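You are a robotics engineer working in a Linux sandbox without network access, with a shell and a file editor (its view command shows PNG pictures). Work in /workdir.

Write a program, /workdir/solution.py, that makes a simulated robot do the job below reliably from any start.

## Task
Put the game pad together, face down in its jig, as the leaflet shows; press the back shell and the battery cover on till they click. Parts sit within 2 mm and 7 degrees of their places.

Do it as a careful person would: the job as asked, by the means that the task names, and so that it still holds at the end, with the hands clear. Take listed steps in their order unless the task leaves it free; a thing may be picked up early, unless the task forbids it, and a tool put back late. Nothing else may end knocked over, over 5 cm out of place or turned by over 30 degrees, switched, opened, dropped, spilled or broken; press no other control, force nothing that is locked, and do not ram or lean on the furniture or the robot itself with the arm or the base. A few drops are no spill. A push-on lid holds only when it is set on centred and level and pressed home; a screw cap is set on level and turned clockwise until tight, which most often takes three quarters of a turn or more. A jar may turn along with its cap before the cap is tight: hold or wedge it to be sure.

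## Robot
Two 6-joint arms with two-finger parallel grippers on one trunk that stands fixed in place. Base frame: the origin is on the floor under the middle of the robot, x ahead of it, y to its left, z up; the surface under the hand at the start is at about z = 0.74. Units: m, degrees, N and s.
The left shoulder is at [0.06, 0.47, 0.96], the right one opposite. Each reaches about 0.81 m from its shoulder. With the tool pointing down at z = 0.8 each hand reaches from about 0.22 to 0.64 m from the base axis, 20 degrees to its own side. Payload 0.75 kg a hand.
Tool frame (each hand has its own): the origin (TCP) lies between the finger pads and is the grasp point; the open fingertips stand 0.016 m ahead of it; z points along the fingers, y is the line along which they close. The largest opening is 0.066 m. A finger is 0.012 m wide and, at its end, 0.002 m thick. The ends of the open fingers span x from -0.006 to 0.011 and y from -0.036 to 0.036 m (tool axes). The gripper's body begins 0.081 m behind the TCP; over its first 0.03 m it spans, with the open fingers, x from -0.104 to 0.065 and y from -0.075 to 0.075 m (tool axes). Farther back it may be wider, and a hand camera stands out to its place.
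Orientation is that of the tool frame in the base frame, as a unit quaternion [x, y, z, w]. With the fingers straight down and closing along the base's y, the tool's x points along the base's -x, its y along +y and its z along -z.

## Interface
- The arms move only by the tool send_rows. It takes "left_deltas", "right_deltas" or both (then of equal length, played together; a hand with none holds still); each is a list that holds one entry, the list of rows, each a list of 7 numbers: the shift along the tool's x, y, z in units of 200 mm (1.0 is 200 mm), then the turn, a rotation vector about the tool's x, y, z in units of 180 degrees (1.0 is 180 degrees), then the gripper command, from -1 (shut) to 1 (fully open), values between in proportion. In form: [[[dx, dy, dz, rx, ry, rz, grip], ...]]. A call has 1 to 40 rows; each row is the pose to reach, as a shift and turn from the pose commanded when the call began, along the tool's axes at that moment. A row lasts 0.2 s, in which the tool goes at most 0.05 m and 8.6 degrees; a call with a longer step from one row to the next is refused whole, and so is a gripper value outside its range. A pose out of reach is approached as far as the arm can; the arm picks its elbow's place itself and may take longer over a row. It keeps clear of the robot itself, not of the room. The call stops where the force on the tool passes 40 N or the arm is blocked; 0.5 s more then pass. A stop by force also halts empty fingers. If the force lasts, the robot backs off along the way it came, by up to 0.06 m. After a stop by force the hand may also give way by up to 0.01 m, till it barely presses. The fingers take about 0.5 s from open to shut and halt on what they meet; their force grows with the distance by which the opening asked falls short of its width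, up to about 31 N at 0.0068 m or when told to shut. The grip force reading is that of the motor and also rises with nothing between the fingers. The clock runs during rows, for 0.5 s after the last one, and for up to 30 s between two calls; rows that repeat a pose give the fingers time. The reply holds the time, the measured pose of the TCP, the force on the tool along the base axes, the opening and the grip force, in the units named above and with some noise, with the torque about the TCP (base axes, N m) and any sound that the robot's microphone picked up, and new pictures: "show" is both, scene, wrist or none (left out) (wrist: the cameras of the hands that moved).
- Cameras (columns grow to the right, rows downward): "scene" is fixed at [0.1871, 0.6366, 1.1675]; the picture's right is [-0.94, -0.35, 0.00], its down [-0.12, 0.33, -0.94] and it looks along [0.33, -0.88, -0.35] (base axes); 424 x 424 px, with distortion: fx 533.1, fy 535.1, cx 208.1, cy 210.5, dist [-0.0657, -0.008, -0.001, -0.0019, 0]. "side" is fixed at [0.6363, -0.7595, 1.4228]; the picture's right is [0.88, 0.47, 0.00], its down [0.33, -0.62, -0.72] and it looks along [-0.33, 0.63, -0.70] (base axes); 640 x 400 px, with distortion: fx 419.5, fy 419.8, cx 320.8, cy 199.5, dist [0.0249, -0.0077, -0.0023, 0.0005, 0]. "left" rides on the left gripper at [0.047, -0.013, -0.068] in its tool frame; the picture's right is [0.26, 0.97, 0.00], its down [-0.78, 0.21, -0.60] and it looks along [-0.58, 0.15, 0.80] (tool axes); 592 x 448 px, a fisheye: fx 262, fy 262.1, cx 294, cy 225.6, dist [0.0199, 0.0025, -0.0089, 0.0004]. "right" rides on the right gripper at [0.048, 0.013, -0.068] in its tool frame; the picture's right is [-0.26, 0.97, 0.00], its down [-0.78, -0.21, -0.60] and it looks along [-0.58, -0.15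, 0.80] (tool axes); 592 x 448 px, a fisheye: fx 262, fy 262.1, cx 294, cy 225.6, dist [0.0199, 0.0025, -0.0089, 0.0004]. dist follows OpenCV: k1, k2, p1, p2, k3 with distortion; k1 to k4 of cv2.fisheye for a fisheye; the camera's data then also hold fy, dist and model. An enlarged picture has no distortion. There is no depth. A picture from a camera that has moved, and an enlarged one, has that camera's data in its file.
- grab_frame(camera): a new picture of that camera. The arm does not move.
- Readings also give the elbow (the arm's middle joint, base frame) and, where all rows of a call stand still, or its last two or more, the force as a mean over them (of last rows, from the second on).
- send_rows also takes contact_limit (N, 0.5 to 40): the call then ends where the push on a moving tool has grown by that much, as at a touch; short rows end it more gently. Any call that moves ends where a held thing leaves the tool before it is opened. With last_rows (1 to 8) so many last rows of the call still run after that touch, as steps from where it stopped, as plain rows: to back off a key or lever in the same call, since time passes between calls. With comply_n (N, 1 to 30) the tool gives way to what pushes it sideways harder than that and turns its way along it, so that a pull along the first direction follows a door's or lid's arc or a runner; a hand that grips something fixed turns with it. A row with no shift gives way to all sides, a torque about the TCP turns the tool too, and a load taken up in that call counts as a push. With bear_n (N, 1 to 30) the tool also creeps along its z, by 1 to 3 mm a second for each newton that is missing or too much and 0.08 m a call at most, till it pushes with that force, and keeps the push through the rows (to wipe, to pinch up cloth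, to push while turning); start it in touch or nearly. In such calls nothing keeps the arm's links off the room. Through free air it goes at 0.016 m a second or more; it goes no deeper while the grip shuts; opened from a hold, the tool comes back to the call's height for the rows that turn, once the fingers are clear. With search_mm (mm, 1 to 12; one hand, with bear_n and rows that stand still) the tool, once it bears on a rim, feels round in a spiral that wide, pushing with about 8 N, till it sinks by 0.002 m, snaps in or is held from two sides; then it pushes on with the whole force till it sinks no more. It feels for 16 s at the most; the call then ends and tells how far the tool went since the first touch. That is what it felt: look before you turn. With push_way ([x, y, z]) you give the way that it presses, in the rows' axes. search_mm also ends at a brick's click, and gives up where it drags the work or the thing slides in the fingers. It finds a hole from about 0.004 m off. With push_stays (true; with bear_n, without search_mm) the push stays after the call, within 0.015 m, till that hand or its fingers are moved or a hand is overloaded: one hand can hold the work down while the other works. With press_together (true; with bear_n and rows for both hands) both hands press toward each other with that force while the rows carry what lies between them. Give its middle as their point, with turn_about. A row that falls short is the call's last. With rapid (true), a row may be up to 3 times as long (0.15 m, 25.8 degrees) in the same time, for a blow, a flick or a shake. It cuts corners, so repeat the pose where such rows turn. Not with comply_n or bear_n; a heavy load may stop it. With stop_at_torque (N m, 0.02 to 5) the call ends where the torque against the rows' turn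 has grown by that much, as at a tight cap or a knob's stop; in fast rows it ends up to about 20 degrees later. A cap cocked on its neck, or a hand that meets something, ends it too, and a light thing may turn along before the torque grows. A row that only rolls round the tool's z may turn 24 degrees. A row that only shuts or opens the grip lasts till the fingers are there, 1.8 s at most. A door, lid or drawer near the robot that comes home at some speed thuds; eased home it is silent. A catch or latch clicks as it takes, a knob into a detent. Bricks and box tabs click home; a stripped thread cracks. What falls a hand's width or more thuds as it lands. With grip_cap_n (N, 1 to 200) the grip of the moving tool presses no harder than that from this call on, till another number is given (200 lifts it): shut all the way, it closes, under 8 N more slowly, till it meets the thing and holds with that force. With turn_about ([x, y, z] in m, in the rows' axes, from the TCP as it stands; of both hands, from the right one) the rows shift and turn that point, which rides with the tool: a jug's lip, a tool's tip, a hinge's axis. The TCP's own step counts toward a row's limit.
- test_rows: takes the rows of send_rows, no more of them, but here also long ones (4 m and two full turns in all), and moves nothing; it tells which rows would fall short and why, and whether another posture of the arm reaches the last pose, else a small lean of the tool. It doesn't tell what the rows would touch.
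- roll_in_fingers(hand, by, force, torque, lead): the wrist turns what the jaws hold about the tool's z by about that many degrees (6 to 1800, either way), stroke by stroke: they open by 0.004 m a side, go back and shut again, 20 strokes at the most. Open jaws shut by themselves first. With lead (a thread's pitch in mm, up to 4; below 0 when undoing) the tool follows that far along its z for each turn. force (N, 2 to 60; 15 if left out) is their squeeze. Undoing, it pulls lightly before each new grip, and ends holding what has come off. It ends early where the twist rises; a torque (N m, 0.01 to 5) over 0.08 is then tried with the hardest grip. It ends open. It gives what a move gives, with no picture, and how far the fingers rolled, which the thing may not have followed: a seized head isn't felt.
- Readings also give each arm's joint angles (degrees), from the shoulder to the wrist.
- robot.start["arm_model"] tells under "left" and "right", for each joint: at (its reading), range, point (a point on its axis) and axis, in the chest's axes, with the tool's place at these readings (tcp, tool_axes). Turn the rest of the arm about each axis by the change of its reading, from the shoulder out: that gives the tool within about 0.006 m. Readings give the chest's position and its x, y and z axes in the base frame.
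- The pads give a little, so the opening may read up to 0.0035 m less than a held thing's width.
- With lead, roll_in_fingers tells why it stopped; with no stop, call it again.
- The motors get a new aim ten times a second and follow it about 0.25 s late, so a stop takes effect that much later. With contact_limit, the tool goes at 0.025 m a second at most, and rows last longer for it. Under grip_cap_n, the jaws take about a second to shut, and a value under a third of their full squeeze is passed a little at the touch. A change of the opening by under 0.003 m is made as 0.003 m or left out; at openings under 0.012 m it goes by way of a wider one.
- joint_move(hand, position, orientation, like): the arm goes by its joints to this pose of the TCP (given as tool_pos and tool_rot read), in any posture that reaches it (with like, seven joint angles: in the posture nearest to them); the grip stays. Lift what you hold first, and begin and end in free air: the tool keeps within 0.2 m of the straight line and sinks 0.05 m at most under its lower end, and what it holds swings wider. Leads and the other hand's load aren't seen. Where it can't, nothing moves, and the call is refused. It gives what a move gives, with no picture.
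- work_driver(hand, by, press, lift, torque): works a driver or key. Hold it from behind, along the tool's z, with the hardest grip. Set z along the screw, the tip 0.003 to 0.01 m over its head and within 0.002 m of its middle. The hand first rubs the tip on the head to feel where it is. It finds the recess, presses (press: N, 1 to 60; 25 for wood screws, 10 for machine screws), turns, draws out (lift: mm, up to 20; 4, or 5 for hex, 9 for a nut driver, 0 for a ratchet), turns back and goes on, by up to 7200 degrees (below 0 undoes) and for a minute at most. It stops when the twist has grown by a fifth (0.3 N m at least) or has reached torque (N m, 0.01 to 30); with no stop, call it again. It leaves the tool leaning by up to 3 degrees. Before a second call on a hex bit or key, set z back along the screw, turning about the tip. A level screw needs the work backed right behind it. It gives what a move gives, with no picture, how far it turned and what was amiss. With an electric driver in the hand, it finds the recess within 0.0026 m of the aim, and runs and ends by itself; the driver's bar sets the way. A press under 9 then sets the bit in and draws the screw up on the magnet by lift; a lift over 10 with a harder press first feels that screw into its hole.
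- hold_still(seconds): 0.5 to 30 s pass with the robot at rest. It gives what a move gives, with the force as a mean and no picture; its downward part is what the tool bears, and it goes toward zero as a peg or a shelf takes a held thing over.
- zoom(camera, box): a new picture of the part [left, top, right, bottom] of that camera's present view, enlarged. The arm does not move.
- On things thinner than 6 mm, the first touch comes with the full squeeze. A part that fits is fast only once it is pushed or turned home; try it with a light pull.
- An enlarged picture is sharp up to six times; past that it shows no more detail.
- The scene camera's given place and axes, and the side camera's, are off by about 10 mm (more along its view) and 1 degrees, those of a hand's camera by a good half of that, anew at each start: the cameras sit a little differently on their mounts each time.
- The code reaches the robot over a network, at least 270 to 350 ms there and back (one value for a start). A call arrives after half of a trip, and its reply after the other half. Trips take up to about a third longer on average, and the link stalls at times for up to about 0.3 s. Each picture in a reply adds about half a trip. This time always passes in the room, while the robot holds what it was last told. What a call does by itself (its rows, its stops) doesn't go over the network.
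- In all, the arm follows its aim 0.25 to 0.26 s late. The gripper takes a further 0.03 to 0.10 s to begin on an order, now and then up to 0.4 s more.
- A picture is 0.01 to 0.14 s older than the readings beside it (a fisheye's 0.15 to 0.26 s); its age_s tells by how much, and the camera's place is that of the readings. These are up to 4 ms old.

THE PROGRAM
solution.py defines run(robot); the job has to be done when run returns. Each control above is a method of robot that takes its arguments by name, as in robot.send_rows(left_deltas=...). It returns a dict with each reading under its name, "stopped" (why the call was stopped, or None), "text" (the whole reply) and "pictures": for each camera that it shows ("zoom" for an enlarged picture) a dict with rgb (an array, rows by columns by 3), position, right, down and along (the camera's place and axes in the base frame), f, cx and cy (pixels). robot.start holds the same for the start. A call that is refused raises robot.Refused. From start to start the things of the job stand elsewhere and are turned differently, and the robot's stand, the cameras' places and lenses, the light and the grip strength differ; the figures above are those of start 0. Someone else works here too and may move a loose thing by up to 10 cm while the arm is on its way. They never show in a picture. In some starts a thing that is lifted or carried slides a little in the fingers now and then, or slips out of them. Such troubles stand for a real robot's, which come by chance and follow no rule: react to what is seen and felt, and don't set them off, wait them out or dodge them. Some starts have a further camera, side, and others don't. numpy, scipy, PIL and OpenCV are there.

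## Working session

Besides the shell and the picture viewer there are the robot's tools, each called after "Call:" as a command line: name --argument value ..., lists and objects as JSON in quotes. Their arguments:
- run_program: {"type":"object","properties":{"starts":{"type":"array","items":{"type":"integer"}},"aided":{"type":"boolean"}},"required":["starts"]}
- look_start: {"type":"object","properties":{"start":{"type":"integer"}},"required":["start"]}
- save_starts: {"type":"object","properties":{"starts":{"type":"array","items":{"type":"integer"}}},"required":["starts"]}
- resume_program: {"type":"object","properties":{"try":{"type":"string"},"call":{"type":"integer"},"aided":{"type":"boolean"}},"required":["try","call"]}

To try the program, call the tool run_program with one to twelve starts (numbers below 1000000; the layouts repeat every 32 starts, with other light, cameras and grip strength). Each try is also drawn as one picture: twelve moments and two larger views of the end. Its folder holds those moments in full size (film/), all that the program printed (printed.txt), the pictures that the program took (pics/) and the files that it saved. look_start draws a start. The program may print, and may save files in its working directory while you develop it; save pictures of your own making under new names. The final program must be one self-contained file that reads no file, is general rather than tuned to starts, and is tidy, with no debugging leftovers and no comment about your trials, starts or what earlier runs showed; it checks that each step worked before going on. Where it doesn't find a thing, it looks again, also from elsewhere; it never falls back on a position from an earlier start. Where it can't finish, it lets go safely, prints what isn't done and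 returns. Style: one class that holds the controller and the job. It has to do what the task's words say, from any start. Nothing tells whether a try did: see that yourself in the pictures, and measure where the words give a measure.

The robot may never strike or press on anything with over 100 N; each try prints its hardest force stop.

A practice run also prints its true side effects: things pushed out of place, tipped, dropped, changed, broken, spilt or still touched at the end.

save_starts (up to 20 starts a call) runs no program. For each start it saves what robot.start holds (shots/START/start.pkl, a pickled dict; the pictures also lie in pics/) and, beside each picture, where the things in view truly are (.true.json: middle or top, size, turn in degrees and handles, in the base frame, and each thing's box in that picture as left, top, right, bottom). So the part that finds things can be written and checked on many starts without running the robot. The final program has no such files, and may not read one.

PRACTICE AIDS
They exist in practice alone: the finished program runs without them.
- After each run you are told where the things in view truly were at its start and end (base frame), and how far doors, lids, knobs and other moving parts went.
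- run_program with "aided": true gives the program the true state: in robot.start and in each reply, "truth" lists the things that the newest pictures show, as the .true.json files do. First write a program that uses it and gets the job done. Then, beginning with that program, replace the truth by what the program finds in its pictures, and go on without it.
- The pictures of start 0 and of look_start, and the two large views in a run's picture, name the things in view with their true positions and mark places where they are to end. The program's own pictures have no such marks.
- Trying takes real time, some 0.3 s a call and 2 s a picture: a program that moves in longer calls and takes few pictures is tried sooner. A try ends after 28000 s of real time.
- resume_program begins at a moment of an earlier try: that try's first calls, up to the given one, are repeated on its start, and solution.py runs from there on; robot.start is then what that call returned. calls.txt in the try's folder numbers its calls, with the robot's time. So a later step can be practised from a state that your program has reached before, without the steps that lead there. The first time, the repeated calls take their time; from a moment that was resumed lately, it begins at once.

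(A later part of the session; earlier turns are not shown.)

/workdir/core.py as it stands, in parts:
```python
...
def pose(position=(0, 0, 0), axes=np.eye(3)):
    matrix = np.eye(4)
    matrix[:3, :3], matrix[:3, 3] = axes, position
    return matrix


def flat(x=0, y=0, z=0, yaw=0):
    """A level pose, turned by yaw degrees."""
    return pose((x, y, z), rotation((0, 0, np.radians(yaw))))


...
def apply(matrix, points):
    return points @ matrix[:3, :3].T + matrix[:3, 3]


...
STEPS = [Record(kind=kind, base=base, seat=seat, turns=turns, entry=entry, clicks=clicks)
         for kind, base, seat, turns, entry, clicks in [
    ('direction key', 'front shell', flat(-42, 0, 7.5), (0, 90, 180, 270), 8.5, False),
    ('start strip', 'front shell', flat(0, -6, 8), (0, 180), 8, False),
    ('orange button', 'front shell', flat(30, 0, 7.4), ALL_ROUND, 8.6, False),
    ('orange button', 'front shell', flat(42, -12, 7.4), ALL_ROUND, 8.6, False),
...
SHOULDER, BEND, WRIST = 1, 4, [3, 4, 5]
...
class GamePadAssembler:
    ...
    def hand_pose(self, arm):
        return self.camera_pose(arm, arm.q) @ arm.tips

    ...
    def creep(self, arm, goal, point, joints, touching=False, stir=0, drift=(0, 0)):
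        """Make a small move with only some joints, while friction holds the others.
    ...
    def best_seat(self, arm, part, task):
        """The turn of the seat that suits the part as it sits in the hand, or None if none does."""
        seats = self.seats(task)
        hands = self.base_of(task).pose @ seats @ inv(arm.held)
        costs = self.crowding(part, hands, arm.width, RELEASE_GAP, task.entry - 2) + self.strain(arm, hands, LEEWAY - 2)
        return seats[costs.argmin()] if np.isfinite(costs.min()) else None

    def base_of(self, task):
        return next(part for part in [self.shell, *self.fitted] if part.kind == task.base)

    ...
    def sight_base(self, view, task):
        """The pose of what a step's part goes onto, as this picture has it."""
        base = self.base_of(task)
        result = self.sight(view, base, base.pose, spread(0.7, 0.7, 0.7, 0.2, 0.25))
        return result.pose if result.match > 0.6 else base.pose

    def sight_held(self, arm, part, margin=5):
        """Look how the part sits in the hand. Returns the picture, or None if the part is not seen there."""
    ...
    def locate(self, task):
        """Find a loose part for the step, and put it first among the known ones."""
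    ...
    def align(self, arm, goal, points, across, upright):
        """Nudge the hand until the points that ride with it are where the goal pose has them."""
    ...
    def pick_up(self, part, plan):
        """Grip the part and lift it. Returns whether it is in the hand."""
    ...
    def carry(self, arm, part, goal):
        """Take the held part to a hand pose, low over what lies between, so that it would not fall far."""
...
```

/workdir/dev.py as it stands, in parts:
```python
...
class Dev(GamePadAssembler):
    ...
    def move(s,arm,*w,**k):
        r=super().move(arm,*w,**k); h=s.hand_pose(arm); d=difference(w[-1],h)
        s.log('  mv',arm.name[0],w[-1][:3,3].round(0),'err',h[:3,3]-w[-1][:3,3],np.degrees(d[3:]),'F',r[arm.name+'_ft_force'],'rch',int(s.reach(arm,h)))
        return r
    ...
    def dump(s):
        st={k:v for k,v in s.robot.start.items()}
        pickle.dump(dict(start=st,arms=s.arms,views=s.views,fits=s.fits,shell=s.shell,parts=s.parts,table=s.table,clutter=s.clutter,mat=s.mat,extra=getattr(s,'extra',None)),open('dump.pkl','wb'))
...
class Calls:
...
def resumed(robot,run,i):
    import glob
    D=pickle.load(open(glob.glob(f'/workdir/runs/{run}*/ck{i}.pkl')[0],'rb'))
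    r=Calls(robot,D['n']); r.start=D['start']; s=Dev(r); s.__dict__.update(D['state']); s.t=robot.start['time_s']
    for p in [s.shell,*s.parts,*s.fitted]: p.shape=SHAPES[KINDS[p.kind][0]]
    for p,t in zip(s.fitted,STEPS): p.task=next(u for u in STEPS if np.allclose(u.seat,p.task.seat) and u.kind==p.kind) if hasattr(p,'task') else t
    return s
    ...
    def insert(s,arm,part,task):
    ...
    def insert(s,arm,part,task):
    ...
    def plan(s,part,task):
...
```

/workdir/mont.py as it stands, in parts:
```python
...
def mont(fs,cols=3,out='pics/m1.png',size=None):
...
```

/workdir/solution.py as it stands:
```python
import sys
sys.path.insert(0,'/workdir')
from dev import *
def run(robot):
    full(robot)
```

```bash
cd /workdir && sed -n '/===== .* battery/,/===== .* cover/p' runs/080_start615/log.txt | cut -c1-190 | head -60; ls runs/080_start615/f | sed -n '205,240p' | tr '\n' ' '; ls runs/080_start615/pics | sed -n '100,112p' | tr '\n' ' '; cat mont.py
```

```text
 723.2 ===== 10 battery call 310
 723.2 INSTALL 10
 723.2 PLAN battery [563.0 -37.1 740.6 y-70.0 t0.0] right c6.0 w41 l4.5 tilt35 off [0. 3.] 
 727.9   mv r [566. -36. 793.] err [ 0.57 -0.79  3.47] [-0.06 -0.01  0.25] F [-8.7, -9.5, -0.1] rch 552
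 727.9 fit186 v97 battery m0.71 t0.42 d [-3.79  3.23 -0.43] [-0.1  -0.06  2.54]
 727.9 fit187 v97 battery m0.68 t0.31 d [-0.9  -0.64  0.19] [-0.19  0.08 -2.25]
 727.9 fit188 v97 battery m0.69 t0.45 d [ 0.23 -0.57  0.33] [-0.44 -0.52  1.35]
 727.9 fit189 v97 battery m0.65 t0.31 d [0.9  0.62 0.14] [ 0.22  0.08 -2.29]
 727.9 fit190 v97 battery m0.65 t0.45 d [-0.19  0.68  0.18] [-0.16 -0.03  1.03]
 727.9 fit191 v97 battery m0.85 t0.95 d [7.97 5.13 3.2 ] [ 3.5   5.83 39.06]
 727.9 fit192 v97 battery m0.99 t1.00 d [ 6.97  5.08 -0.35] [ 0.78  0.41 42.65]
 727.9 fit193 v97 battery m0.73 t0.74 d [ 7.11 -0.44  3.91] [-7.94  0.86 33.07]
 727.9 fit194 v97 battery m1.00 t1.00 d [11.84  5.09 -6.31] [ 0.91  0.5  42.61]
 727.9 fit195 v97 battery m0.69 t0.62 d [4.89 3.09 3.53] [ 4.79 10.85 12.17]
 727.9 fit196 v97 battery m0.84 t0.85 d [6.94 2.17 2.9 ] [-8.3   0.75 26.34]
 727.9 fit197 v97 battery m0.99 t1.00 d [12.89  0.08 -0.31] [ 1.    0.34 19.69]
 727.9 fit198 v97 battery m0.70 t0.45 d [ 0.08 -0.09  0.07] [-0.11  0.44 -0.27]
 727.9 fit199 v97 battery m0.65 t0.33 d [-0.65 -0.02  0.96] [-1.62  0.87 -0.29]
 727.9 fit200 v97 battery m0.73 t0.47 d [-1.07 -0.19  0.19] [ 2.3   0.5  -0.77]
 727.9 fit201 v97 battery m0.94 t1.00 d [11.56  4.93  1.46] [15.6  -5.83 41.22]
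 727.9 fit202 v97 battery m0.62 t0.40 d [ 0.16 -0.04 -0.49] [ 1.61 -0.79  0.15]
 727.9 fit203 v97 battery m0.77 t0.61 d [-1.12  4.97 -0.2 ] [  4.38   3.72 -21.28]
 727.9 SEARCH_POSE True [572.6 -28.5 740.7 y63.9 t0.4] 0.99 172
 727.9 EXAMINE True [572.6 -28.5 740.7 y63.9 t0.4]
 727.9 PLAN battery [572.6 -28.5 740.7 y63.9 t0.4] right c8.2 w25 l4.5 tilt40 off [4. 0.] 
 736.7   mv r [574. -25. 757.] err [ 1.67 -1.    0.18] [0.15 0.08 0.04] F [0.3, 0.4, -1.9] rch 557
 736.7 fit204 v98 battery m0.93 t1.00 d [ 0.86 -0.5  -0.02] [-0.23 -0.47  0.11]
 739.6   mv r [575. -25. 748.] err [-0.58 -0.3  -1.14] [-0.2   0.02  0.09] F [-1.2, -1.5, -0.9] rch 556
 741.2   cr 4 [0.56 1.24 1.44] [-0.19 -0.46 -0.28] 
 743.1   cr 4 [ 0.41 -0.51  0.28] [-0.08  0.08  0.  ] 
 744.5 SET_GRIP 0 -> 24.1 14.2
 746.8   mv r [575. -25. 764.] err [-1.09 -0.57 -0.63] [-0.06  0.02 -0.17] F [-3.4, -2.2, -1.5] rch 555
 746.8 fit205 v99 battery m0.98 t1.00 d [-1.05  0.01 -0.01] [-0.29  0.66 -0.28]
 746.8 HELD True 24.1 chg [ 0.77  0.04 -0.58  0.4   0.66  0.03] [-27.6 94.1 14.9 y155.1 t0.3]
 746.8 PICK_UP True
 746.8 BEST_SEAT [0.0 0.0 13.9 y0.0 t0.0]
 751.5   mv r [477. -51. 793.] err [ 0.54 -0.86  0.12] [0.04 0.2  0.16] F [0.1, -1.1, -1.2] rch 501
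 751.5 fit206 v100 battery m1.00 t1.00 d [-0.21  0.   -0.02] [ 0.04  0.13 -0.07]
 751.5 HELD True 24.1 chg [ 0.16 -0.   -0.1   0.02  0.13  0.07] [1.1 0.5 44.1 y179.8 t0.4]
 751.5 fit207 v100 back shell m0.97 t0.71 d [ 0.44 -0.45  0.05] [-0.06 -0.07  0.17]
 754.8   cr 4 [-0.16  0.25 -0.83] [ 0.02 -0.12 -0.14] 
 756.8 PROBE 4 [1.34 0.69 3.36] [ 0.38 -0.22 -0.02] 
 758.6   mv r [478. -50. 792.] err [ 0.45  0.19 -2.12] [ 0.02 -0.05  0.01] F [9.2, 7.7, -3.3] rch 502
 758.6 fit208 v101 battery m0.99 t1.00 d [-0.05  0.    0.08] [ 0.    0.28 -0.01]
 758.6 HELD True 24.1 chg [-0.02  0.   -0.05  0.    0.28  0.01] [-0.6 0.9 41.0 y-179.9 t0.2]
 758.6 fit209 v101 back shell m0.97 t0.50 d [ 0.55 -0.44  0.19] [-0.1  -0.05  0.19]
 761.4   cr 4 [-0.69 -0.86 -0.85] [-0.31  0.58  0.13] 
 763.0   cr 3 [0.98 0.14 0.18] [0.04 0.26 0.09] 
 764.8   cr 3 [0.98 0.23 0.36] [0.05 0.25 0.08] 
 766.4   cr 3 [0.89 0.07 0.32] [0.07 0.27 0.02] 
 768.0   cr 3 [0.83 0.09 0.4 ] [0.06 0.26 0.02] 
 773.4 PROBE 4 [-0.85 -1.5   1.17] [-0.54  0.63  0.74] stir2.5 [1.74 0.9 ]
 775.2   mv r [478. -50. 782.] err [ 0.38 -0.39 -0.13] [0.11 0.08 0.25] F [0.0, 0.5, -1.2] rch 501
 775.2 fit210 v102 battery m0.88 t0.67 d [-0.27  0.01  0.12] [-0.21 -0.07  0.1 ]
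 775.2 HELD True 24.1 chg [ 0.13  0.05 -0.28  0.09 -0.07 -0.21] [0.1 0.8 33.4 y-180.0 t0.2]
 775.2 INSERT True
 780.4   mv r [478. -51. 804.] err [-1.08 -0.81 -1.41] [-0.25  0.33 -0.1 ] F [-0.5, -0.9, -2.7] rch 501
 780.4 RELEASE gap 14.0 tip 38.0 opening 39.1
 780.4 fit211 v103 back shell m0.93 t0.30 d [ 0.5  -0.19 -0.1 ] [-0.06  0.01  0.14]
 780.4 fit212 v103 battery m0.98 t0.81 d [-0.15 -0.18  0.57] [-0.02  0.22 -0.03]
149.jpg 150.jpg 151.jpg 152.jpg 153.jpg 154.jpg 155.jpg 156.jpg 157.jpg 158.jpg 159.jpg 160.jpg 161.jpg 162.jpg 163.jpg 164.jpg 165.jpg 166.jpg 167.jpg 168.jpg 169.jpg 170.jpg 171.jpg 172.jpg 173.jpg 174.jpg 175.jpg 176.jpg 177.jpg 178.jpg 179.jpg 180.jpg 181.jpg 182.jpg 183.jpg 184.jpg 1095_right.png 1097_zoom.json 1097_zoom.png 1099_zoom.json 1099_zoom.png 1106_zoom.json 1106_zoom.png 1109_zoom.json 1109_zoom.png 110_zoom.json 110_zoom.png 1115_zoom.json 1115_zoom.png import sys,glob
from PIL import Image, ImageDraw
def mont(fs,cols=3,out='pics/m1.png',size=None):
    ims=[Image.open(f).convert('RGB') if isinstance(f,str) else Image.fromarray(f) for f in fs]
    if size: ims=[i.resize((size,int(i.height*size/i.width)),Image.LANCZOS) for i in ims]
    w=max(i.width for i in ims);h=max(i.height for i in ims)
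    W=Image.new('RGB',(w*min(cols,len(ims)),h*((len(ims)+cols-1)//cols)))
    for i,im in enumerate(ims):
        if isinstance(fs[i],str): ImageDraw.Draw(im).text((3,3),fs[i].split('/')[-1][:-4],fill=(255,0,255))
        W.paste(im,((i%cols)*w,(i//cols)*h))
    W.save(out)
if __name__=='__main__':
    run,cols,size=sys.argv[1],int(sys.argv[2]),int(sys.argv[3])
    fs=[]
    for n in sys.argv[4:]:
        a,_,b=n.partition('-')
        for k in range(int(a),int(b or a)+1): fs+=sorted(glob.glob(f'runs/{run}*/pics/{k:03d}_*.png'))
    mont(fs,cols,size=size or None)
```

```bash
cd /workdir && python -c "
from mont import mont
mont([f'runs/080_start615/f/{i:03d}.jpg' for i in (103,107,108,109,110,111,112,113,114)],3,size=520)"
```

```text
(no output)
```

View /workdir/pics/m1.png

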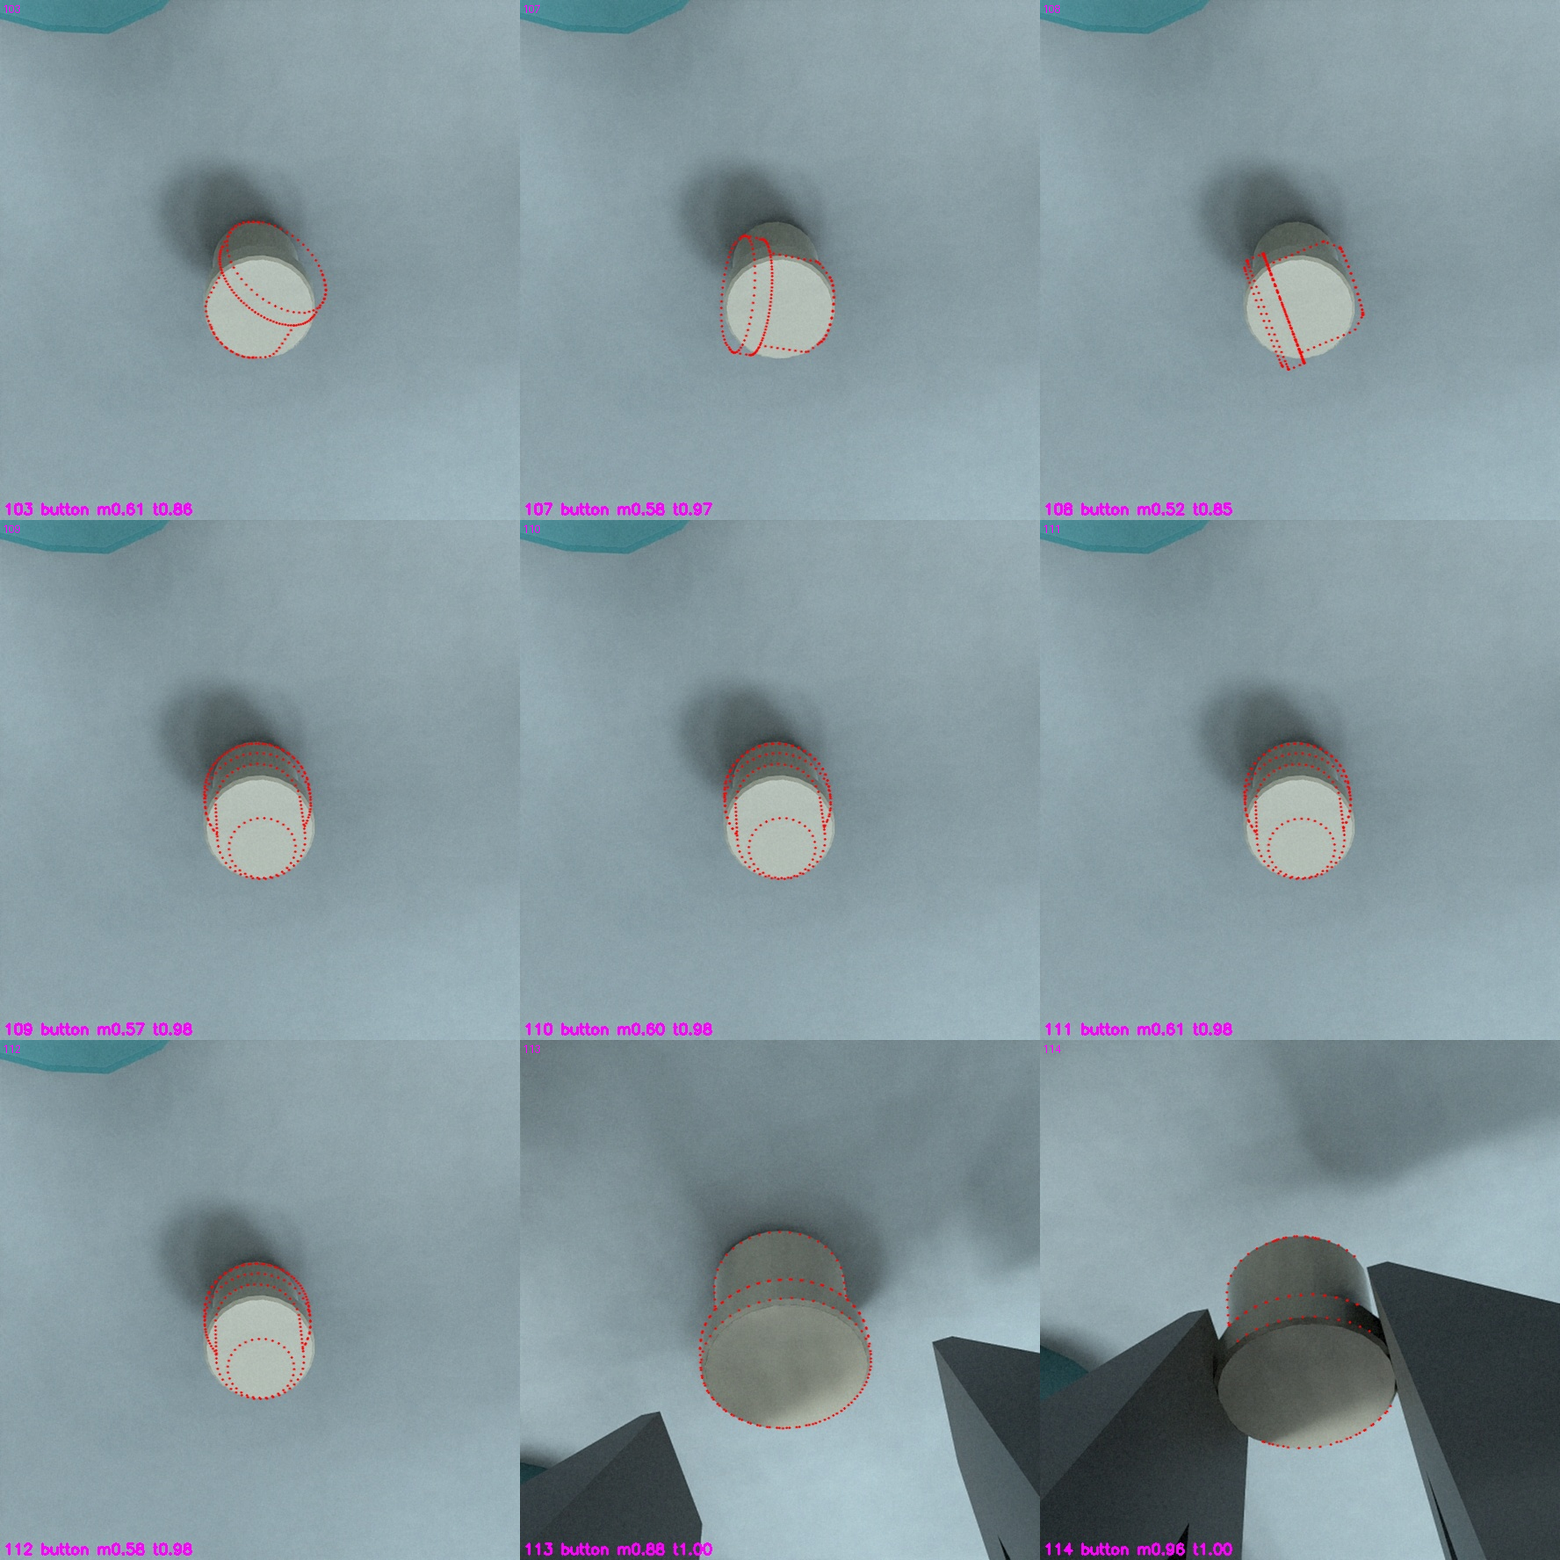

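```bash
cd /workdir && python -c "
from mont import mont
mont([f'runs/080_start615/f/{i:03d}.jpg' for i in (212,219,221,222,224,225,227,229,231)],3,size=480)"
```

```text
(no output)
```

View /workdir/pics/m1.png

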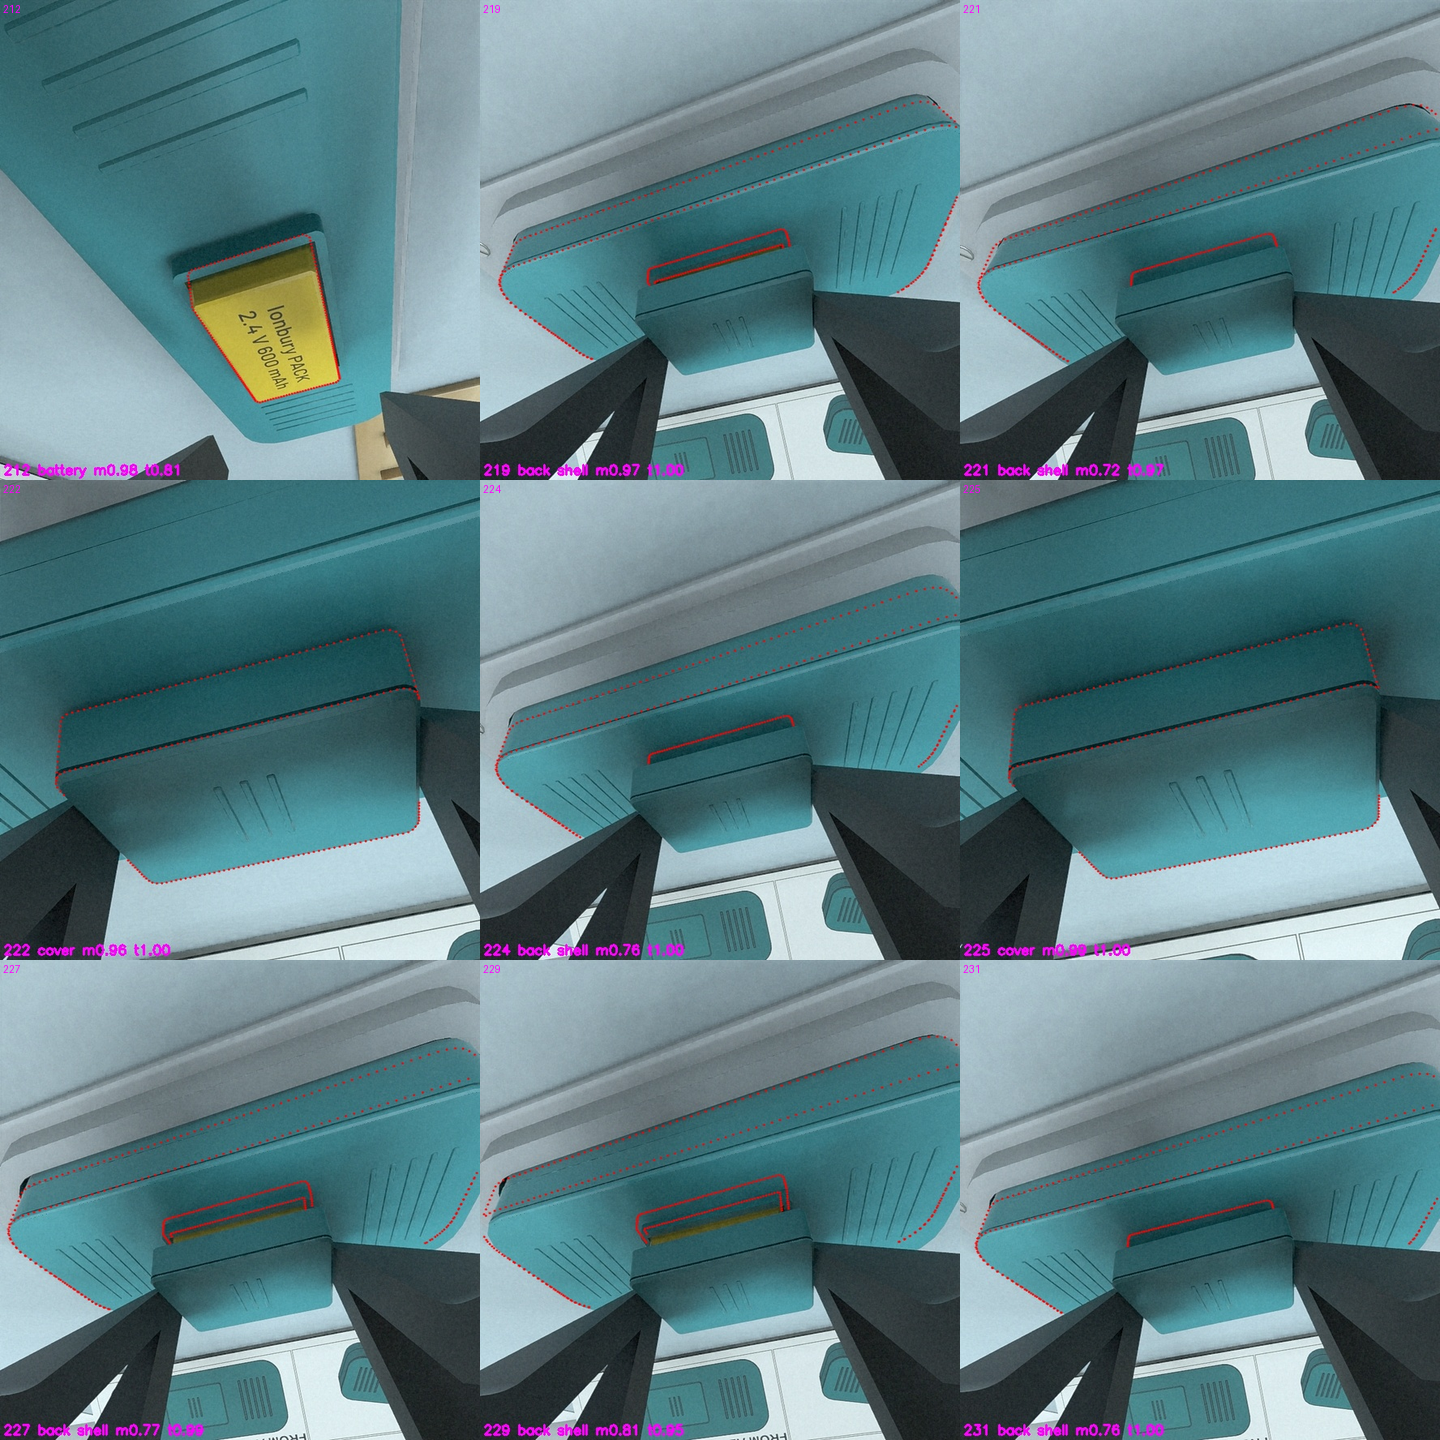

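```bash
cd /workdir && cat dev.py | cut -c1-220; cat exp27.py; sed -n '338,356p' runs/080_start615/calls.txt | cut -c1-150
```

```text
import sys,pickle,time,os
sys.path.insert(0,'/workdir')
from core import *
import core
np.set_printoptions(linewidth=200,suppress=True,precision=2)
def overlay(s,view,shape,placed,obstacles,txt=''):
    im=(255*(view.rgb/255.)**.75).astype(np.uint8).copy()
    P,uv,n,ty=s.visible_edges(view,shape,placed,obstacles)
    for u in uv: cv2.circle(im,tuple((u*16).astype(int).tolist()),12,(255,0,0),-1,cv2.LINE_AA,4)
    cv2.putText(im,txt,(4,585),0,.55,(255,0,255),2)
    return im
class Dev(GamePadAssembler):
    def __init__(s,robot):
        s.out=open('log.txt','w'); s.nfit=0; s.fits=[]; s.t=0; os.makedirs('f',exist_ok=True); s.views=[]; s.npic=0
        super().__init__(robot)
    def log(s,*a): print(f'{s.t:6.1f}',*a,file=s.out,flush=True)
    def read(s,arm,reply): s.t=reply['time_s']; s.reply=reply; s.short=reply['text'] if 'out of reach' in reply.get('text','') else getattr(s,'short',''); super().read(arm,reply)
    def photograph(s,arm,points=None):
        v=super().photograph(arm,points); v.n=s.npic; s.npic+=1
        s.views.append(Record(arm=arm.name,q=v.q,opening=v.opening,lens=v.lens,n=v.n)); return v
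    def send(s,arm,aims,**o):
        try: r=super().send(arm,aims,**o)
        except Unreachable: s.log('TEXT short',[l for l in s.short.split('\n') if 'out of reach' in l]); raise
        if r['stopped']: s.log('STOP',r['stopped'])
        if 'bear_n' in o: s.log('BEAR',o['bear_n'],r[arm.name+'_ft_force'],r.get(arm.name+'_mean force'),s.hand_pose(arm)[:3,3],'aim',arm.aim[:3,3]-s.forward(arm,arm.q)[0][:3,3])
        snd=[l for l in r['text'].split('\n') if not l.startswith(('left','right','chest','time_s','stops so far')) and l.strip()]
        if snd: s.log('TEXT',snd)
        return r
    def move(s,arm,*w,**k):
        r=super().move(arm,*w,**k); h=s.hand_pose(arm); d=difference(w[-1],h)
        s.log('  mv',arm.name[0],w[-1][:3,3].round(0),'err',h[:3,3]-w[-1][:3,3],np.degrees(d[3:]),'F',r[arm.name+'_ft_force'],'rch',int(s.reach(arm,h)))
        return r
    def fit(s,view,shape,colour,guess,cov,obstacles=(),turns=(0,)):
        r=super().fit(view,shape,colour,guess,cov,obstacles,turns); d=difference(guess,r.pose)
        name=([k for k,v in SHAPES.items() if v is shape]+['fingers'])[0]
        s.log(f'fit{s.nfit} v{view.n}',name,f'm{r.match:.2f} t{r.tone:.2f}','d',d[:3],np.degrees(d[3:]))
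        cv2.imwrite(f'f/{s.nfit:03d}.jpg',overlay(s,view,shape,r.pose,obstacles,f'{s.nfit} {name} m{r.match:.2f} t{r.tone:.2f}')[...,::-1])
        s.fits.append(Record(n=view.n,name=name,colour=colour,guess=guess,cov=cov,obstacles=obstacles,turns=turns,r=r,camera=s.camera_pose(view.arm,view.q))); s.nfit+=1
        return r
    def solve_calibration(s):
        super().solve_calibration()
        res=np.array([difference(s.shell.pose,s.camera_pose(a,q)@x) for a,q,x in s.sightings]); res[:,3:]*=57.3
        s.log('cal',s.shell.pose[:3,3],'rms',np.sqrt((res**2).mean(0)))
    def dump(s):
        st={k:v for k,v in s.robot.start.items()}
        pickle.dump(dict(start=st,arms=s.arms,views=s.views,fits=s.fits,shell=s.shell,parts=s.parts,table=s.table,clutter=s.clutter,mat=s.mat,extra=getattr(s,'extra',None)),open('dump.pkl','wb'))
def restore(run):
    import glob
    D=pickle.load(open(glob.glob(f'/workdir/runs/{run}*/dump.pkl')[0],'rb'))
    s=GamePadAssembler(Record(start=D['start'])); s.arms=D['arms']; s.shell=D['shell']; s.parts=D['parts']; s.table=D['table']; s.clutter=D['clutter']; s.mat=D.get('mat')
    for v in D['views']: v.arm=s.arms[v.arm=='right']; v.rgb=v.lens['rgb'].astype(np.float32)
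    return s,Record(**D)
def fmt(p):
    return f'[{p[0,3]:.1f} {p[1,3]:.1f} {p[2,3]:.1f} y{np.degrees(np.arctan2(p[1,0],p[0,0])):.1f} t{np.degrees(np.arccos(min(1,p[2,2]))):.1f}]'
def _plan(s,part,task):
    t=time.time(); p=GamePadAssembler.plan(s,part,task)
    if p is None: s.log('PLAN none',part.kind,fmt(part.pose)); return p
    h=p.grip.hand
    s.log('PLAN',part.kind,fmt(part.pose),p.arm.name,f'c{p.cost:.1f} w{p.grip.width} l{p.grip.level} tilt{180-lean(h):.0f} off',h[:2,3].round(0),'spare '+fmt(p.spare) if p.spare is not None else ''); return p
Dev.plan=_plan
def _wrap(name,show):
    def f(s,*a,**k):
        r=getattr(GamePadAssembler,name)(s,*a,**k); s.log(name.upper(),*show(s,r,*a)); return r
    setattr(Dev,name,f)
DEG=np.array([1,1,1,57.3,57.3,57.3])
def _held(s,arm,part,margin=5):
    h0=arm.held; r=GamePadAssembler.sight_held(s,arm,part,margin)
    s.log('HELD',r is not None,round(arm.opening,1),'chg',difference(np.eye(4),arm.held@inv(h0))*DEG,fmt(inv(s.shell.pose)@part.pose)); return r
Dev.sight_held=_held
def _creep(s,arm,goal,point,joints,touching=False,stir=0,drift=(0,0)):
    r=GamePadAssembler.creep(s,arm,goal,point,joints,touching,stir,drift); h=s.hand_pose(arm)
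    s.log('PROBE' if touching else '  cr',len(joints),apply(h@inv(goal),point)-point,np.degrees(difference(goal,h)[3:]),f'stir{stir} {np.array(drift)}' if stir else ''); return r
Dev.creep=_creep
_wrap('seating',lambda s,r,*a:(False,) if r is None else (True,difference(np.eye(4),r)*DEG))
_wrap('set_grip',lambda s,r,arm,o:(o,'->',arm.opening,s.reply[arm.name+'_grip_force']))
_wrap('insert',lambda s,r,*a:(r is not None,))
_wrap('best_seat',lambda s,r,*a:(None if r is None else fmt(r),))
_wrap('pick_up',lambda s,r,*a:(r,))
_wrap('examine',lambda s,r,p,*t:(r,fmt(p.pose)))
_wrap('search_pose',lambda s,r,*a:(r.good,fmt(r.pose),round(r.match,2),round(r.support)))
_wrap('unknown_parts',lambda s,r,*a:[p.kind[:8]+str(p.pose[:3,3].round().astype(int))+f'{p.doubt:.1f}' for p in r if p.doubt<3 or len(a[1])==1])
_wrap('lay_down',lambda s,r,*a:())
_wrap('press',lambda s,r,*a:(s.busy.name,a[1] if len(a)>1 else 'slide'))
_wrap('lies_flat',lambda s,r,*a:(r,))
_wrap('review',lambda s,r,*a:([t.kind for t in s.open_steps() if IDX[id(t)]<max(IDX[id(p.task)] for p in s.fitted)],))
IDX={id(t):i for i,t in enumerate(STEPS)}
class Calls:
    def __init__(s,robot,n=0): s.r=robot; s.n=n; s.start=robot.start; s.Refused=robot.Refused
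    def __getattr__(s,k):
        f=getattr(s.r,k)
        def g(**a): s.n+=1; return f(**a)
        return g
STATE=['arms','table','shell','parts','fitted','sightings','clutter','mat','busy']
def checkpoint(s,i):
    pickle.dump(dict(start=s.robot.start,n=s.robot.n,state={k:getattr(s,k) for k in STATE}),open(f'ck{i}.pkl','wb'))
    s.log('=====',i,STEPS[i].kind if i<len(STEPS) else 'end','call',s.robot.n)
def resumed(robot,run,i):
    import glob
    D=pickle.load(open(glob.glob(f'/workdir/runs/{run}*/ck{i}.pkl')[0],'rb'))
    r=Calls(robot,D['n']); r.start=D['start']; s=Dev(r); s.__dict__.update(D['state']); s.t=robot.start['time_s']
    for p in [s.shell,*s.parts,*s.fitted]: p.shape=SHAPES[KINDS[p.kind][0]]
    for p,t in zip(s.fitted,STEPS): p.task=next(u for u in STEPS if np.allclose(u.seat,p.task.seat) and u.kind==p.kind) if hasattr(p,'task') else t
    return s
def full(robot,run=None,first=0,last=12):
    s=resumed(robot,run,first) if run else Dev(Calls(robot))
    try:
        if not run:
            s.prepare()
            if LEAF: leaflet(s)
        for i in range(first,last):
            checkpoint(s,i)
            for _ in range(6):
                if s.open_steps() and IDX[id(s.open_steps()[0])]<=i: s.log('INSTALL',IDX[id(s.open_steps()[0])]); s.install(s.open_steps()[0])
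        checkpoint(s,last)
        print('done',s.t,'PERCHED' if last==12 and not s.lies_flat() else '')
    except RuntimeError as e: print('FAILED',e,s.t)
    else:
        for a in s.arms: s.withdraw(a)
    finally: s.dump()

LEAF=False
def leaflet(s):
    arm=s.arms[1]; c=s.shell.pose[:3,3]
    s.travel(arm,downward(c+(30,-20,190),0,45),130)
    P=c+np.array([(x,y,z) for y in (-220,180) for x,z in ((185,0),(300,230))])
    v=s.photograph(arm,P); cv2.imwrite('leaf.jpg',v.lens['rgb'][...,::-1])
    P=c+np.array([(x,y,z) for y in (-220,-20) for x,z in ((185,0),(250,130))])
    v=s.photograph(arm,P); cv2.imwrite('leaf2.jpg',v.lens['rgb'][...,::-1])
    P=c+np.array([(x,y,z) for y in (-20,180) for x,z in ((185,0),(250,130))])
    v=s.photograph(arm,P); cv2.imwrite('leaf3.jpg',v.lens['rgb'][...,::-1])

def sabotage(plan):
    """plan: {step index: (share of the way, tilt change, height)}; drops the part once on its way to the seat."""
    done=set()
    def insert(s,arm,part,task):
        i=len(s.fitted)
        if i in plan and i not in done:
            done.add(i); where,tilt,height=plan[i]
            h=s.hand_pose(arm); seat=s.best_seat(arm,part,task)
            g=s.base_of(task).pose@seat@inv(arm.held)
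            if where is not None: h=g.copy(); h[:2,3]=apply(s.shell.pose,np.array([*where,0.]))[:2]
            h[2,3]=s.table+height
            if tilt is not None:
                az,turn=s.bearings(arm,h); h=downward(h[:3,3],np.degrees(az+turn),tilt)
            s.travel(arm,h); arm.grip=min(66,arm.width+12); s.send(arm,[arm.aim]*4); s.set_grip(arm,0); s.log('TEXT dropped',part.kind)
            part.pose=s.hand_pose(arm)@arm.held; part.pose=flat(*part.pose[:3,3],np.degrees(np.arctan2(*part.pose[1::-1,0])))
            return None
        r=GamePadAssembler.insert(s,arm,part,task); s.log('INSERT',r is not None); return r
    Dev.insert=insert

def slip(plan):
    """plan: {step: (share of the carry, extra opening)}; lets the part go while it is carried to the seat."""
    done=set()
    def insert(s,arm,part,task):
        i=len(s.fitted)
        if i in plan and i not in done:
            share,extra=plan[i]; seat=s.best_seat(arm,part,task)
            if seat is None: return None
            done.add(i)
            goal=flat(z=task.entry+7)@s.base_of(task).pose@seat@inv(arm.held)
            move=s.move
            def partial(arm,*w,**k):
                s.move=move; n=max(1,int(round((len(w)-3)*share))); move(arm,*w[:n])
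                arm.grip=min(66,arm.width+extra); move(arm,*w[n:n+4],pace=10); s.set_grip(arm,0); s.log('TEXT dropped',part.kind,fmt(inv(s.shell.pose)@s.hand_pose(arm)@arm.held))
            s.move=partial; s.carry(arm,part,goal); del s.move
            part.pose=s.hand_pose(arm)@arm.held
            return None
        r=GamePadAssembler.insert(s,arm,part,task); s.log('INSERT',r is not None); return r
    Dev.insert=insert

def force_stretch():
    """first plan of each step: a stretched fetch, at the steepest lean or the longest reach"""
    done=set(); plain=Dev.plan; lay=Dev.lay_down
    def plan(s,part,task):
        i=len(s.fitted)
        if i in done or i in (3,4,5,7) or lean(part.pose)>TOPPLED: return plain(s,part,task)
        G=GamePadAssembler.grips(part,True)
        far=[g for g in G if 588<min(s.reach(a,part.pose@g.approach) for a in s.arms)<595]
        skew=lambda g:abs((np.degrees(np.arctan2(g.approach[0,1],g.approach[1,1]))+45)%90-45)
        for sub in (far,[g for g in G if lean(g.hand)<141 and skew(g)>(15 if (i+s.nfit)%2 else 5)] if i not in (0,2) else []):
            if not sub: continue
            s.grips=lambda *a:sub; p=s.plan_upright(part,task,True); del s.grips
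            if p:
                s.log('PLAN',part.kind,fmt(part.pose),p.arm.name,f'STRETCH skew{skew(p.grip):.0f} c{p.cost:.1f} w{p.grip.width} l{p.grip.level} tilt{180-lean(p.grip.hand):.0f} rch{s.reach(p.arm,part.pose@p.grip.hand):.0f
        return plain(s,part,task)
    def lay_down(s,*a): done.add(len(s.fitted)); return lay(s,*a)
    Dev.plan=plan; Dev.lay_down=lay_down
_wrap('slide_clear',lambda s,r,p:(r,fmt(p.pose)))

def adopt(robot,run,fitted):
    """Continue an unlogged try with the calibration of another try on the same start."""
    s=resumed(robot,run,0)
    for a in s.arms:
        s.read(a,robot.start); a.grip=66; s.take_aim(a)
    s.busy=min(s.arms,key=lambda a:abs(s.hand_pose(a)[1,3]))
    for t in STEPS[:fitted]:
        p=Record(kind=t.kind,shape=SHAPES[KINDS[t.kind][0]],colour=KINDS[t.kind][1],pose=s.base_of(t).pose@t.seat,plausible=True,task=t); s.fitted.append(p)
    return s
def truth(s,tag,names=('front shell','back shell','battery cover','direction key')):
    r=s.robot.grab_frame(camera='scene')
    print(tag,[(t['name'][:5],t['centre'],t.get('tilt'),t['foot_top_z']) for t in r['truth'] if t['name'] in names])

def _release(s,arm,part=None):
    h=s.hand_pose(arm); GamePadAssembler.release(s,arm,part); s.log('RELEASE gap',round(arm.grip-arm.width,1),'tip',round(lowest_tip(h)-s.table,1),'opening',round(arm.opening,1))
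Dev.release=_release
import sys
sys.path.insert(0,'/workdir')
from dev import *
def run(robot):
    s=adopt(robot,'066_start27',4)
    s.parts=[p for p in s.parts if p.kind not in ('direction key','start strip','orange button')]
    s.travel(s.busy,flat(z=10)@s.hand_pose(s.busy))
    s.review(); print([t.kind for t in s.open_steps()])
    try:
        for _ in range(6):
            if IDX[id(s.open_steps()[0])]<=4: s.log('INSTALL',IDX[id(s.open_steps()[0])]); s.install(s.open_steps()[0])
    except RuntimeError as e: print('FAILED',e)
    print([t.kind for t in s.open_steps()])
    s.dump()
338 780.4 s send_rows
339 780.7 s zoom
340 788.7 s send_rows
341 789.1 s zoom
342 792.1 s send_rows
343 792.5 s zoom
344 795.1 s send_rows
345 796.8 s send_rows
346 799.0 s send_rows
347 799.4 s zoom
348 804.0 s send_rows
349 804.3 s zoom
350 807.4 s send_rows
351 809.6 s send_rows
352 811.5 s send_rows
353 811.8 s zoom
354 814.5 s send_rows
355 816.4 s send_rows
356 818.2 s send_rows
```

```bash
cd /workdir && cat > exp28.py <<'E'
import sys
sys.path.insert(0,'/workdir')
from dev import *
def pad(s):
    r=s.robot.grab_frame(camera='scene')
    t=[t for t in r['truth'] if t['name'] in ('back shell',)]
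    return (np.array(t[0]['centre'])*1000,t[0].get('tilt'),t[0]['foot_top_z']) if t else None
def run(robot):
    s=resumed(robot,'080_start615',11); task=STEPS[11]
    part=s.locate(task); plan=s.plan(part,task); arm=plan.arm
    assert s.pick_up(part,plan)
    seat=s.best_seat(arm,part,task)
    s.carry(arm,part,flat(z=task.entry+7)@s.base_of(task).pose@seat@inv(arm.held))
    ends=np.array([(side*20,0,0) for side in (1,-1)]); rng=np.random.default_rng(0)
    p0=pad(s); print(p0)
    for k in range(45):
        if k%3==0:
            view=s.sight_held(arm,part,20); base=s.sight_base(view,task)
        a=rng.uniform(0,6.28); off=np.array([np.cos(a),np.sin(a)])*rng.uniform(0,1.0)
        target=flat(*off)@base@seat; goal=target@inv(arm.held)
        mouth,probe=flat(z=task.entry+2),flat(z=task.entry-3)
        s.align(arm,mouth@goal,apply(mouth@target,ends),0.55,1.0)
        s.creep(arm,probe@goal,(probe@target)[:3,3],[SHOULDER,*WRIST],True)
        e=lambda:(s.hand_pose(arm)@arm.held-base@seat)[:3,3].round(1)
        print(k,'probe',e(),end=' ')
        if k<6:
            print('pad',pad(s)[0]-p0[0])
            send=s.send
            def stepwise(arm,aims,**o):
                for x in aims: r=send(arm,[x],**o); print('     ',e())
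                return r
            s.send=stepwise
            if k<3: s.move(arm,flat(z=task.entry+6)@goal,pace=5)
            else: s.creep(arm,flat(z=task.entry+6)@goal,(flat(z=task.entry+6)@target)[:3,3],[SHOULDER,*WRIST],True)
            del s.send
        else: s.move(arm,flat(z=task.entry+6)@goal,pace=5)
        p=pad(s); print('lift',e(),'pad',p[0]-p0[0],p[1])
        if p[0][2]-p0[0][2]>0.9: print('PERCHED'); break
    s.dump()
E
cp exp28.py solution.py
```

```text
(no output)
```

Call:
resume_program --try "080_start615" --call 339 --aided true

```text
start 615: the program ran to its end; ended at 823 s after 24 calls; force stops 0; side effects: pad cover is still touched; picture: runs/081_start615/film.png
truly, at the start (base frame, m): orange pad button middle [0.505, 0.112, 0.746], turned 178.0 degrees; cream pad button middle [0.333, -0.236, 0.746], turned 41.0 degrees; cream pad button middle [0.391, -0.04, 0.746], turned -168.0 degrees; orange pad button middle [0.603, -0.141, 0.746], turned -92.0 degrees; direction key middle [0.398, 0.035, 0.746], turned -11.0 degrees; start key strip middle [0.334, -0.078, 0.745], turned 116.0 degrees; contact rubber middle [0.371, 0.192, 0.756], turned -92.0 degrees; contact rubber middle [0.368, 0.116, 0.756], turned -92.0 degrees; pad circuit board middle [0.43, 0.152, 0.758], turned -92.0 degrees; battery pack middle [0.57, -0.021, 0.744], turned 65.0 degrees; back shell middle [0.403, -0.306, 0.749], turned -13.0 degrees; battery cover middle [0.527, -0.188, 0.746], turned 88.0 degrees; ribbed rest middle [0.4, 0.153, 0.747], turned -92.0 degrees; front shell middle [0.475, -0.05, 0.759], turned -90.0 degrees; yellow lead middle [0.372, 0.431, 0.743]; yellow plug middle [0.484, 0.397, 0.746], turned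 -90.0 degrees
truly, at the end (base frame, m): orange pad button middle [0.475, -0.081, 0.754], turned 132.0 degrees; cream pad button middle [0.487, -0.092, 0.754], turned 143.0 degrees; cream pad button middle [0.475, -0.104, 0.753], turned -141.0 degrees; orange pad button middle [0.463, -0.092, 0.753], turned -67.0 degrees; direction key middle [0.475, -0.008, 0.754], turned 1.0 degrees; start key strip middle [0.469, -0.05, 0.754], turned 90.0 degrees; contact rubber middle [0.474, -0.008, 0.762], turned -180.0 degrees; contact rubber middle [0.474, -0.092, 0.761], turned -90.0 degrees; pad circuit board middle [0.474, -0.05, 0.767], turned -90.0 degrees; battery pack middle [0.475, -0.05, 0.779], turned 90.0 degrees; back shell middle [0.475, -0.05, 0.769], turned 90.0 degrees; battery cover middle [0.475, -0.05, 0.786], turned 90.0 degrees; front shell middle [0.475, -0.05, 0.76], turned -90.0 degrees; ribbed rest middle [0.4, 0.153, 0.747], turned -92.0 degrees; yellow lead middle [0.372, 0.431, 0.743]; leaflet middle [0.734, -0.05, 0.873], turned -90.0 degrees
(array([475., -50., 768.]), 0, [0.759, 0.777])
0 probe [-0.3 -0.2  1.9] pad [0. 0. 0.]
      [-0.7 -0.2  1.9]
      [-0.6 -0.4  3.1]
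      [-1.  -0.6  4.6]
      [-0.9 -0.7  9.1]
      [-0.7 -1.2  9.5]
      [ 0.2 -0.5 10.8]
lift [ 0.2 -0.5 10.8] pad [0. 0. 1.] 1
PERCHED
```

```bash
cd /workdir && cat > solution.py <<'E'
def run(robot):
    r=robot.grab_frame(camera='scene')
    for t in r['truth']:
        if t['name'] in ('back shell','battery cover','battery pack','front shell'): print({k:v for k,v in t.items() if k not in ('box','size')})
E
```

```text
(no output)
```

Call:
resume_program --try "080_start615" --call 351 --aided true

```text
start 615: the program ran to its end; ended at 810 s after 1 calls; force stops 0; side effects: pad cover is still touched; picture: runs/082_start615/film.png
truly, at the start (base frame, m): orange pad button middle [0.505, 0.112, 0.746], turned 178.0 degrees; cream pad button middle [0.333, -0.236, 0.746], turned 41.0 degrees; cream pad button middle [0.391, -0.04, 0.746], turned -168.0 degrees; orange pad button middle [0.603, -0.141, 0.746], turned -92.0 degrees; direction key middle [0.398, 0.035, 0.746], turned -11.0 degrees; start key strip middle [0.334, -0.078, 0.745], turned 116.0 degrees; contact rubber middle [0.371, 0.192, 0.756], turned -92.0 degrees; contact rubber middle [0.368, 0.116, 0.756], turned -92.0 degrees; pad circuit board middle [0.43, 0.152, 0.758], turned -92.0 degrees; battery pack middle [0.57, -0.021, 0.744], turned 65.0 degrees; back shell middle [0.403, -0.306, 0.749], turned -13.0 degrees; battery cover middle [0.527, -0.188, 0.746], turned 88.0 degrees; ribbed rest middle [0.4, 0.153, 0.747], turned -92.0 degrees; front shell middle [0.475, -0.05, 0.759], turned -90.0 degrees; yellow lead middle [0.372, 0.431, 0.743]; yellow plug middle [0.484, 0.397, 0.746], turned -90.0 degrees
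truly, at the end (base frame, m): battery pack middle [0.475, -0.049, 0.778], turned 90.0 degrees; back shell middle [0.475, -0.05, 0.768], turned 90.0 degrees; battery cover middle [0.476, -0.05, 0.783], turned 90.0 degrees; front shell middle [0.475, -0.05, 0.759], turned -90.0 degrees; ribbed rest middle [0.4, 0.153, 0.747], turned -92.0 degrees; yellow lead middle [0.372, 0.431, 0.743]; leaflet middle [0.734, -0.05, 0.873], turned -90.0 degrees; yellow plug middle [0.484, 0.397, 0.746], turned -90.0 degrees; yellow plug middle [0.49, 0.463, 0.746], turned -90.0 degrees; red plug middle [0.485, 0.537, 0.746], turned -90.0 degrees; test monitor middle [0.615, 0.515, 0.847], turned -90.0 degrees; swab tube middle [0.455, -0.431, 0.783], turned -85.0 degrees; contact spray can middle [0.535, -0.43, 0.792], turned -105.0 degrees; alcohol bottle middle [0.375, -0.432, 0.783], turned -80.0 degrees; polish bottle middle [0.3, -0.432, 0.776], turned -95.0 degrees
{'name': 'battery pack', 'centre': [0.475, -0.049, 0.778], 'yaw': 90.0, 'tilt': 0, 'foot_top_z': [0.773, 0.782]}
{'name': 'back shell', 'centre': [0.475, -0.05, 0.768], 'yaw': 90.0, 'tilt': 0, 'foot_top_z': [0.759, 0.777]}
{'name': 'battery cover', 'centre': [0.476, -0.05, 0.783], 'yaw': 90.0, 'tilt': 1, 'foot_top_z': [0.777, 0.789]}
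{'name': 'front shell', 'centre': [0.475, -0.05, 0.759], 'yaw': -90.0, 'tilt': 0, 'foot_top_z': [0.75, 0.768]}
```

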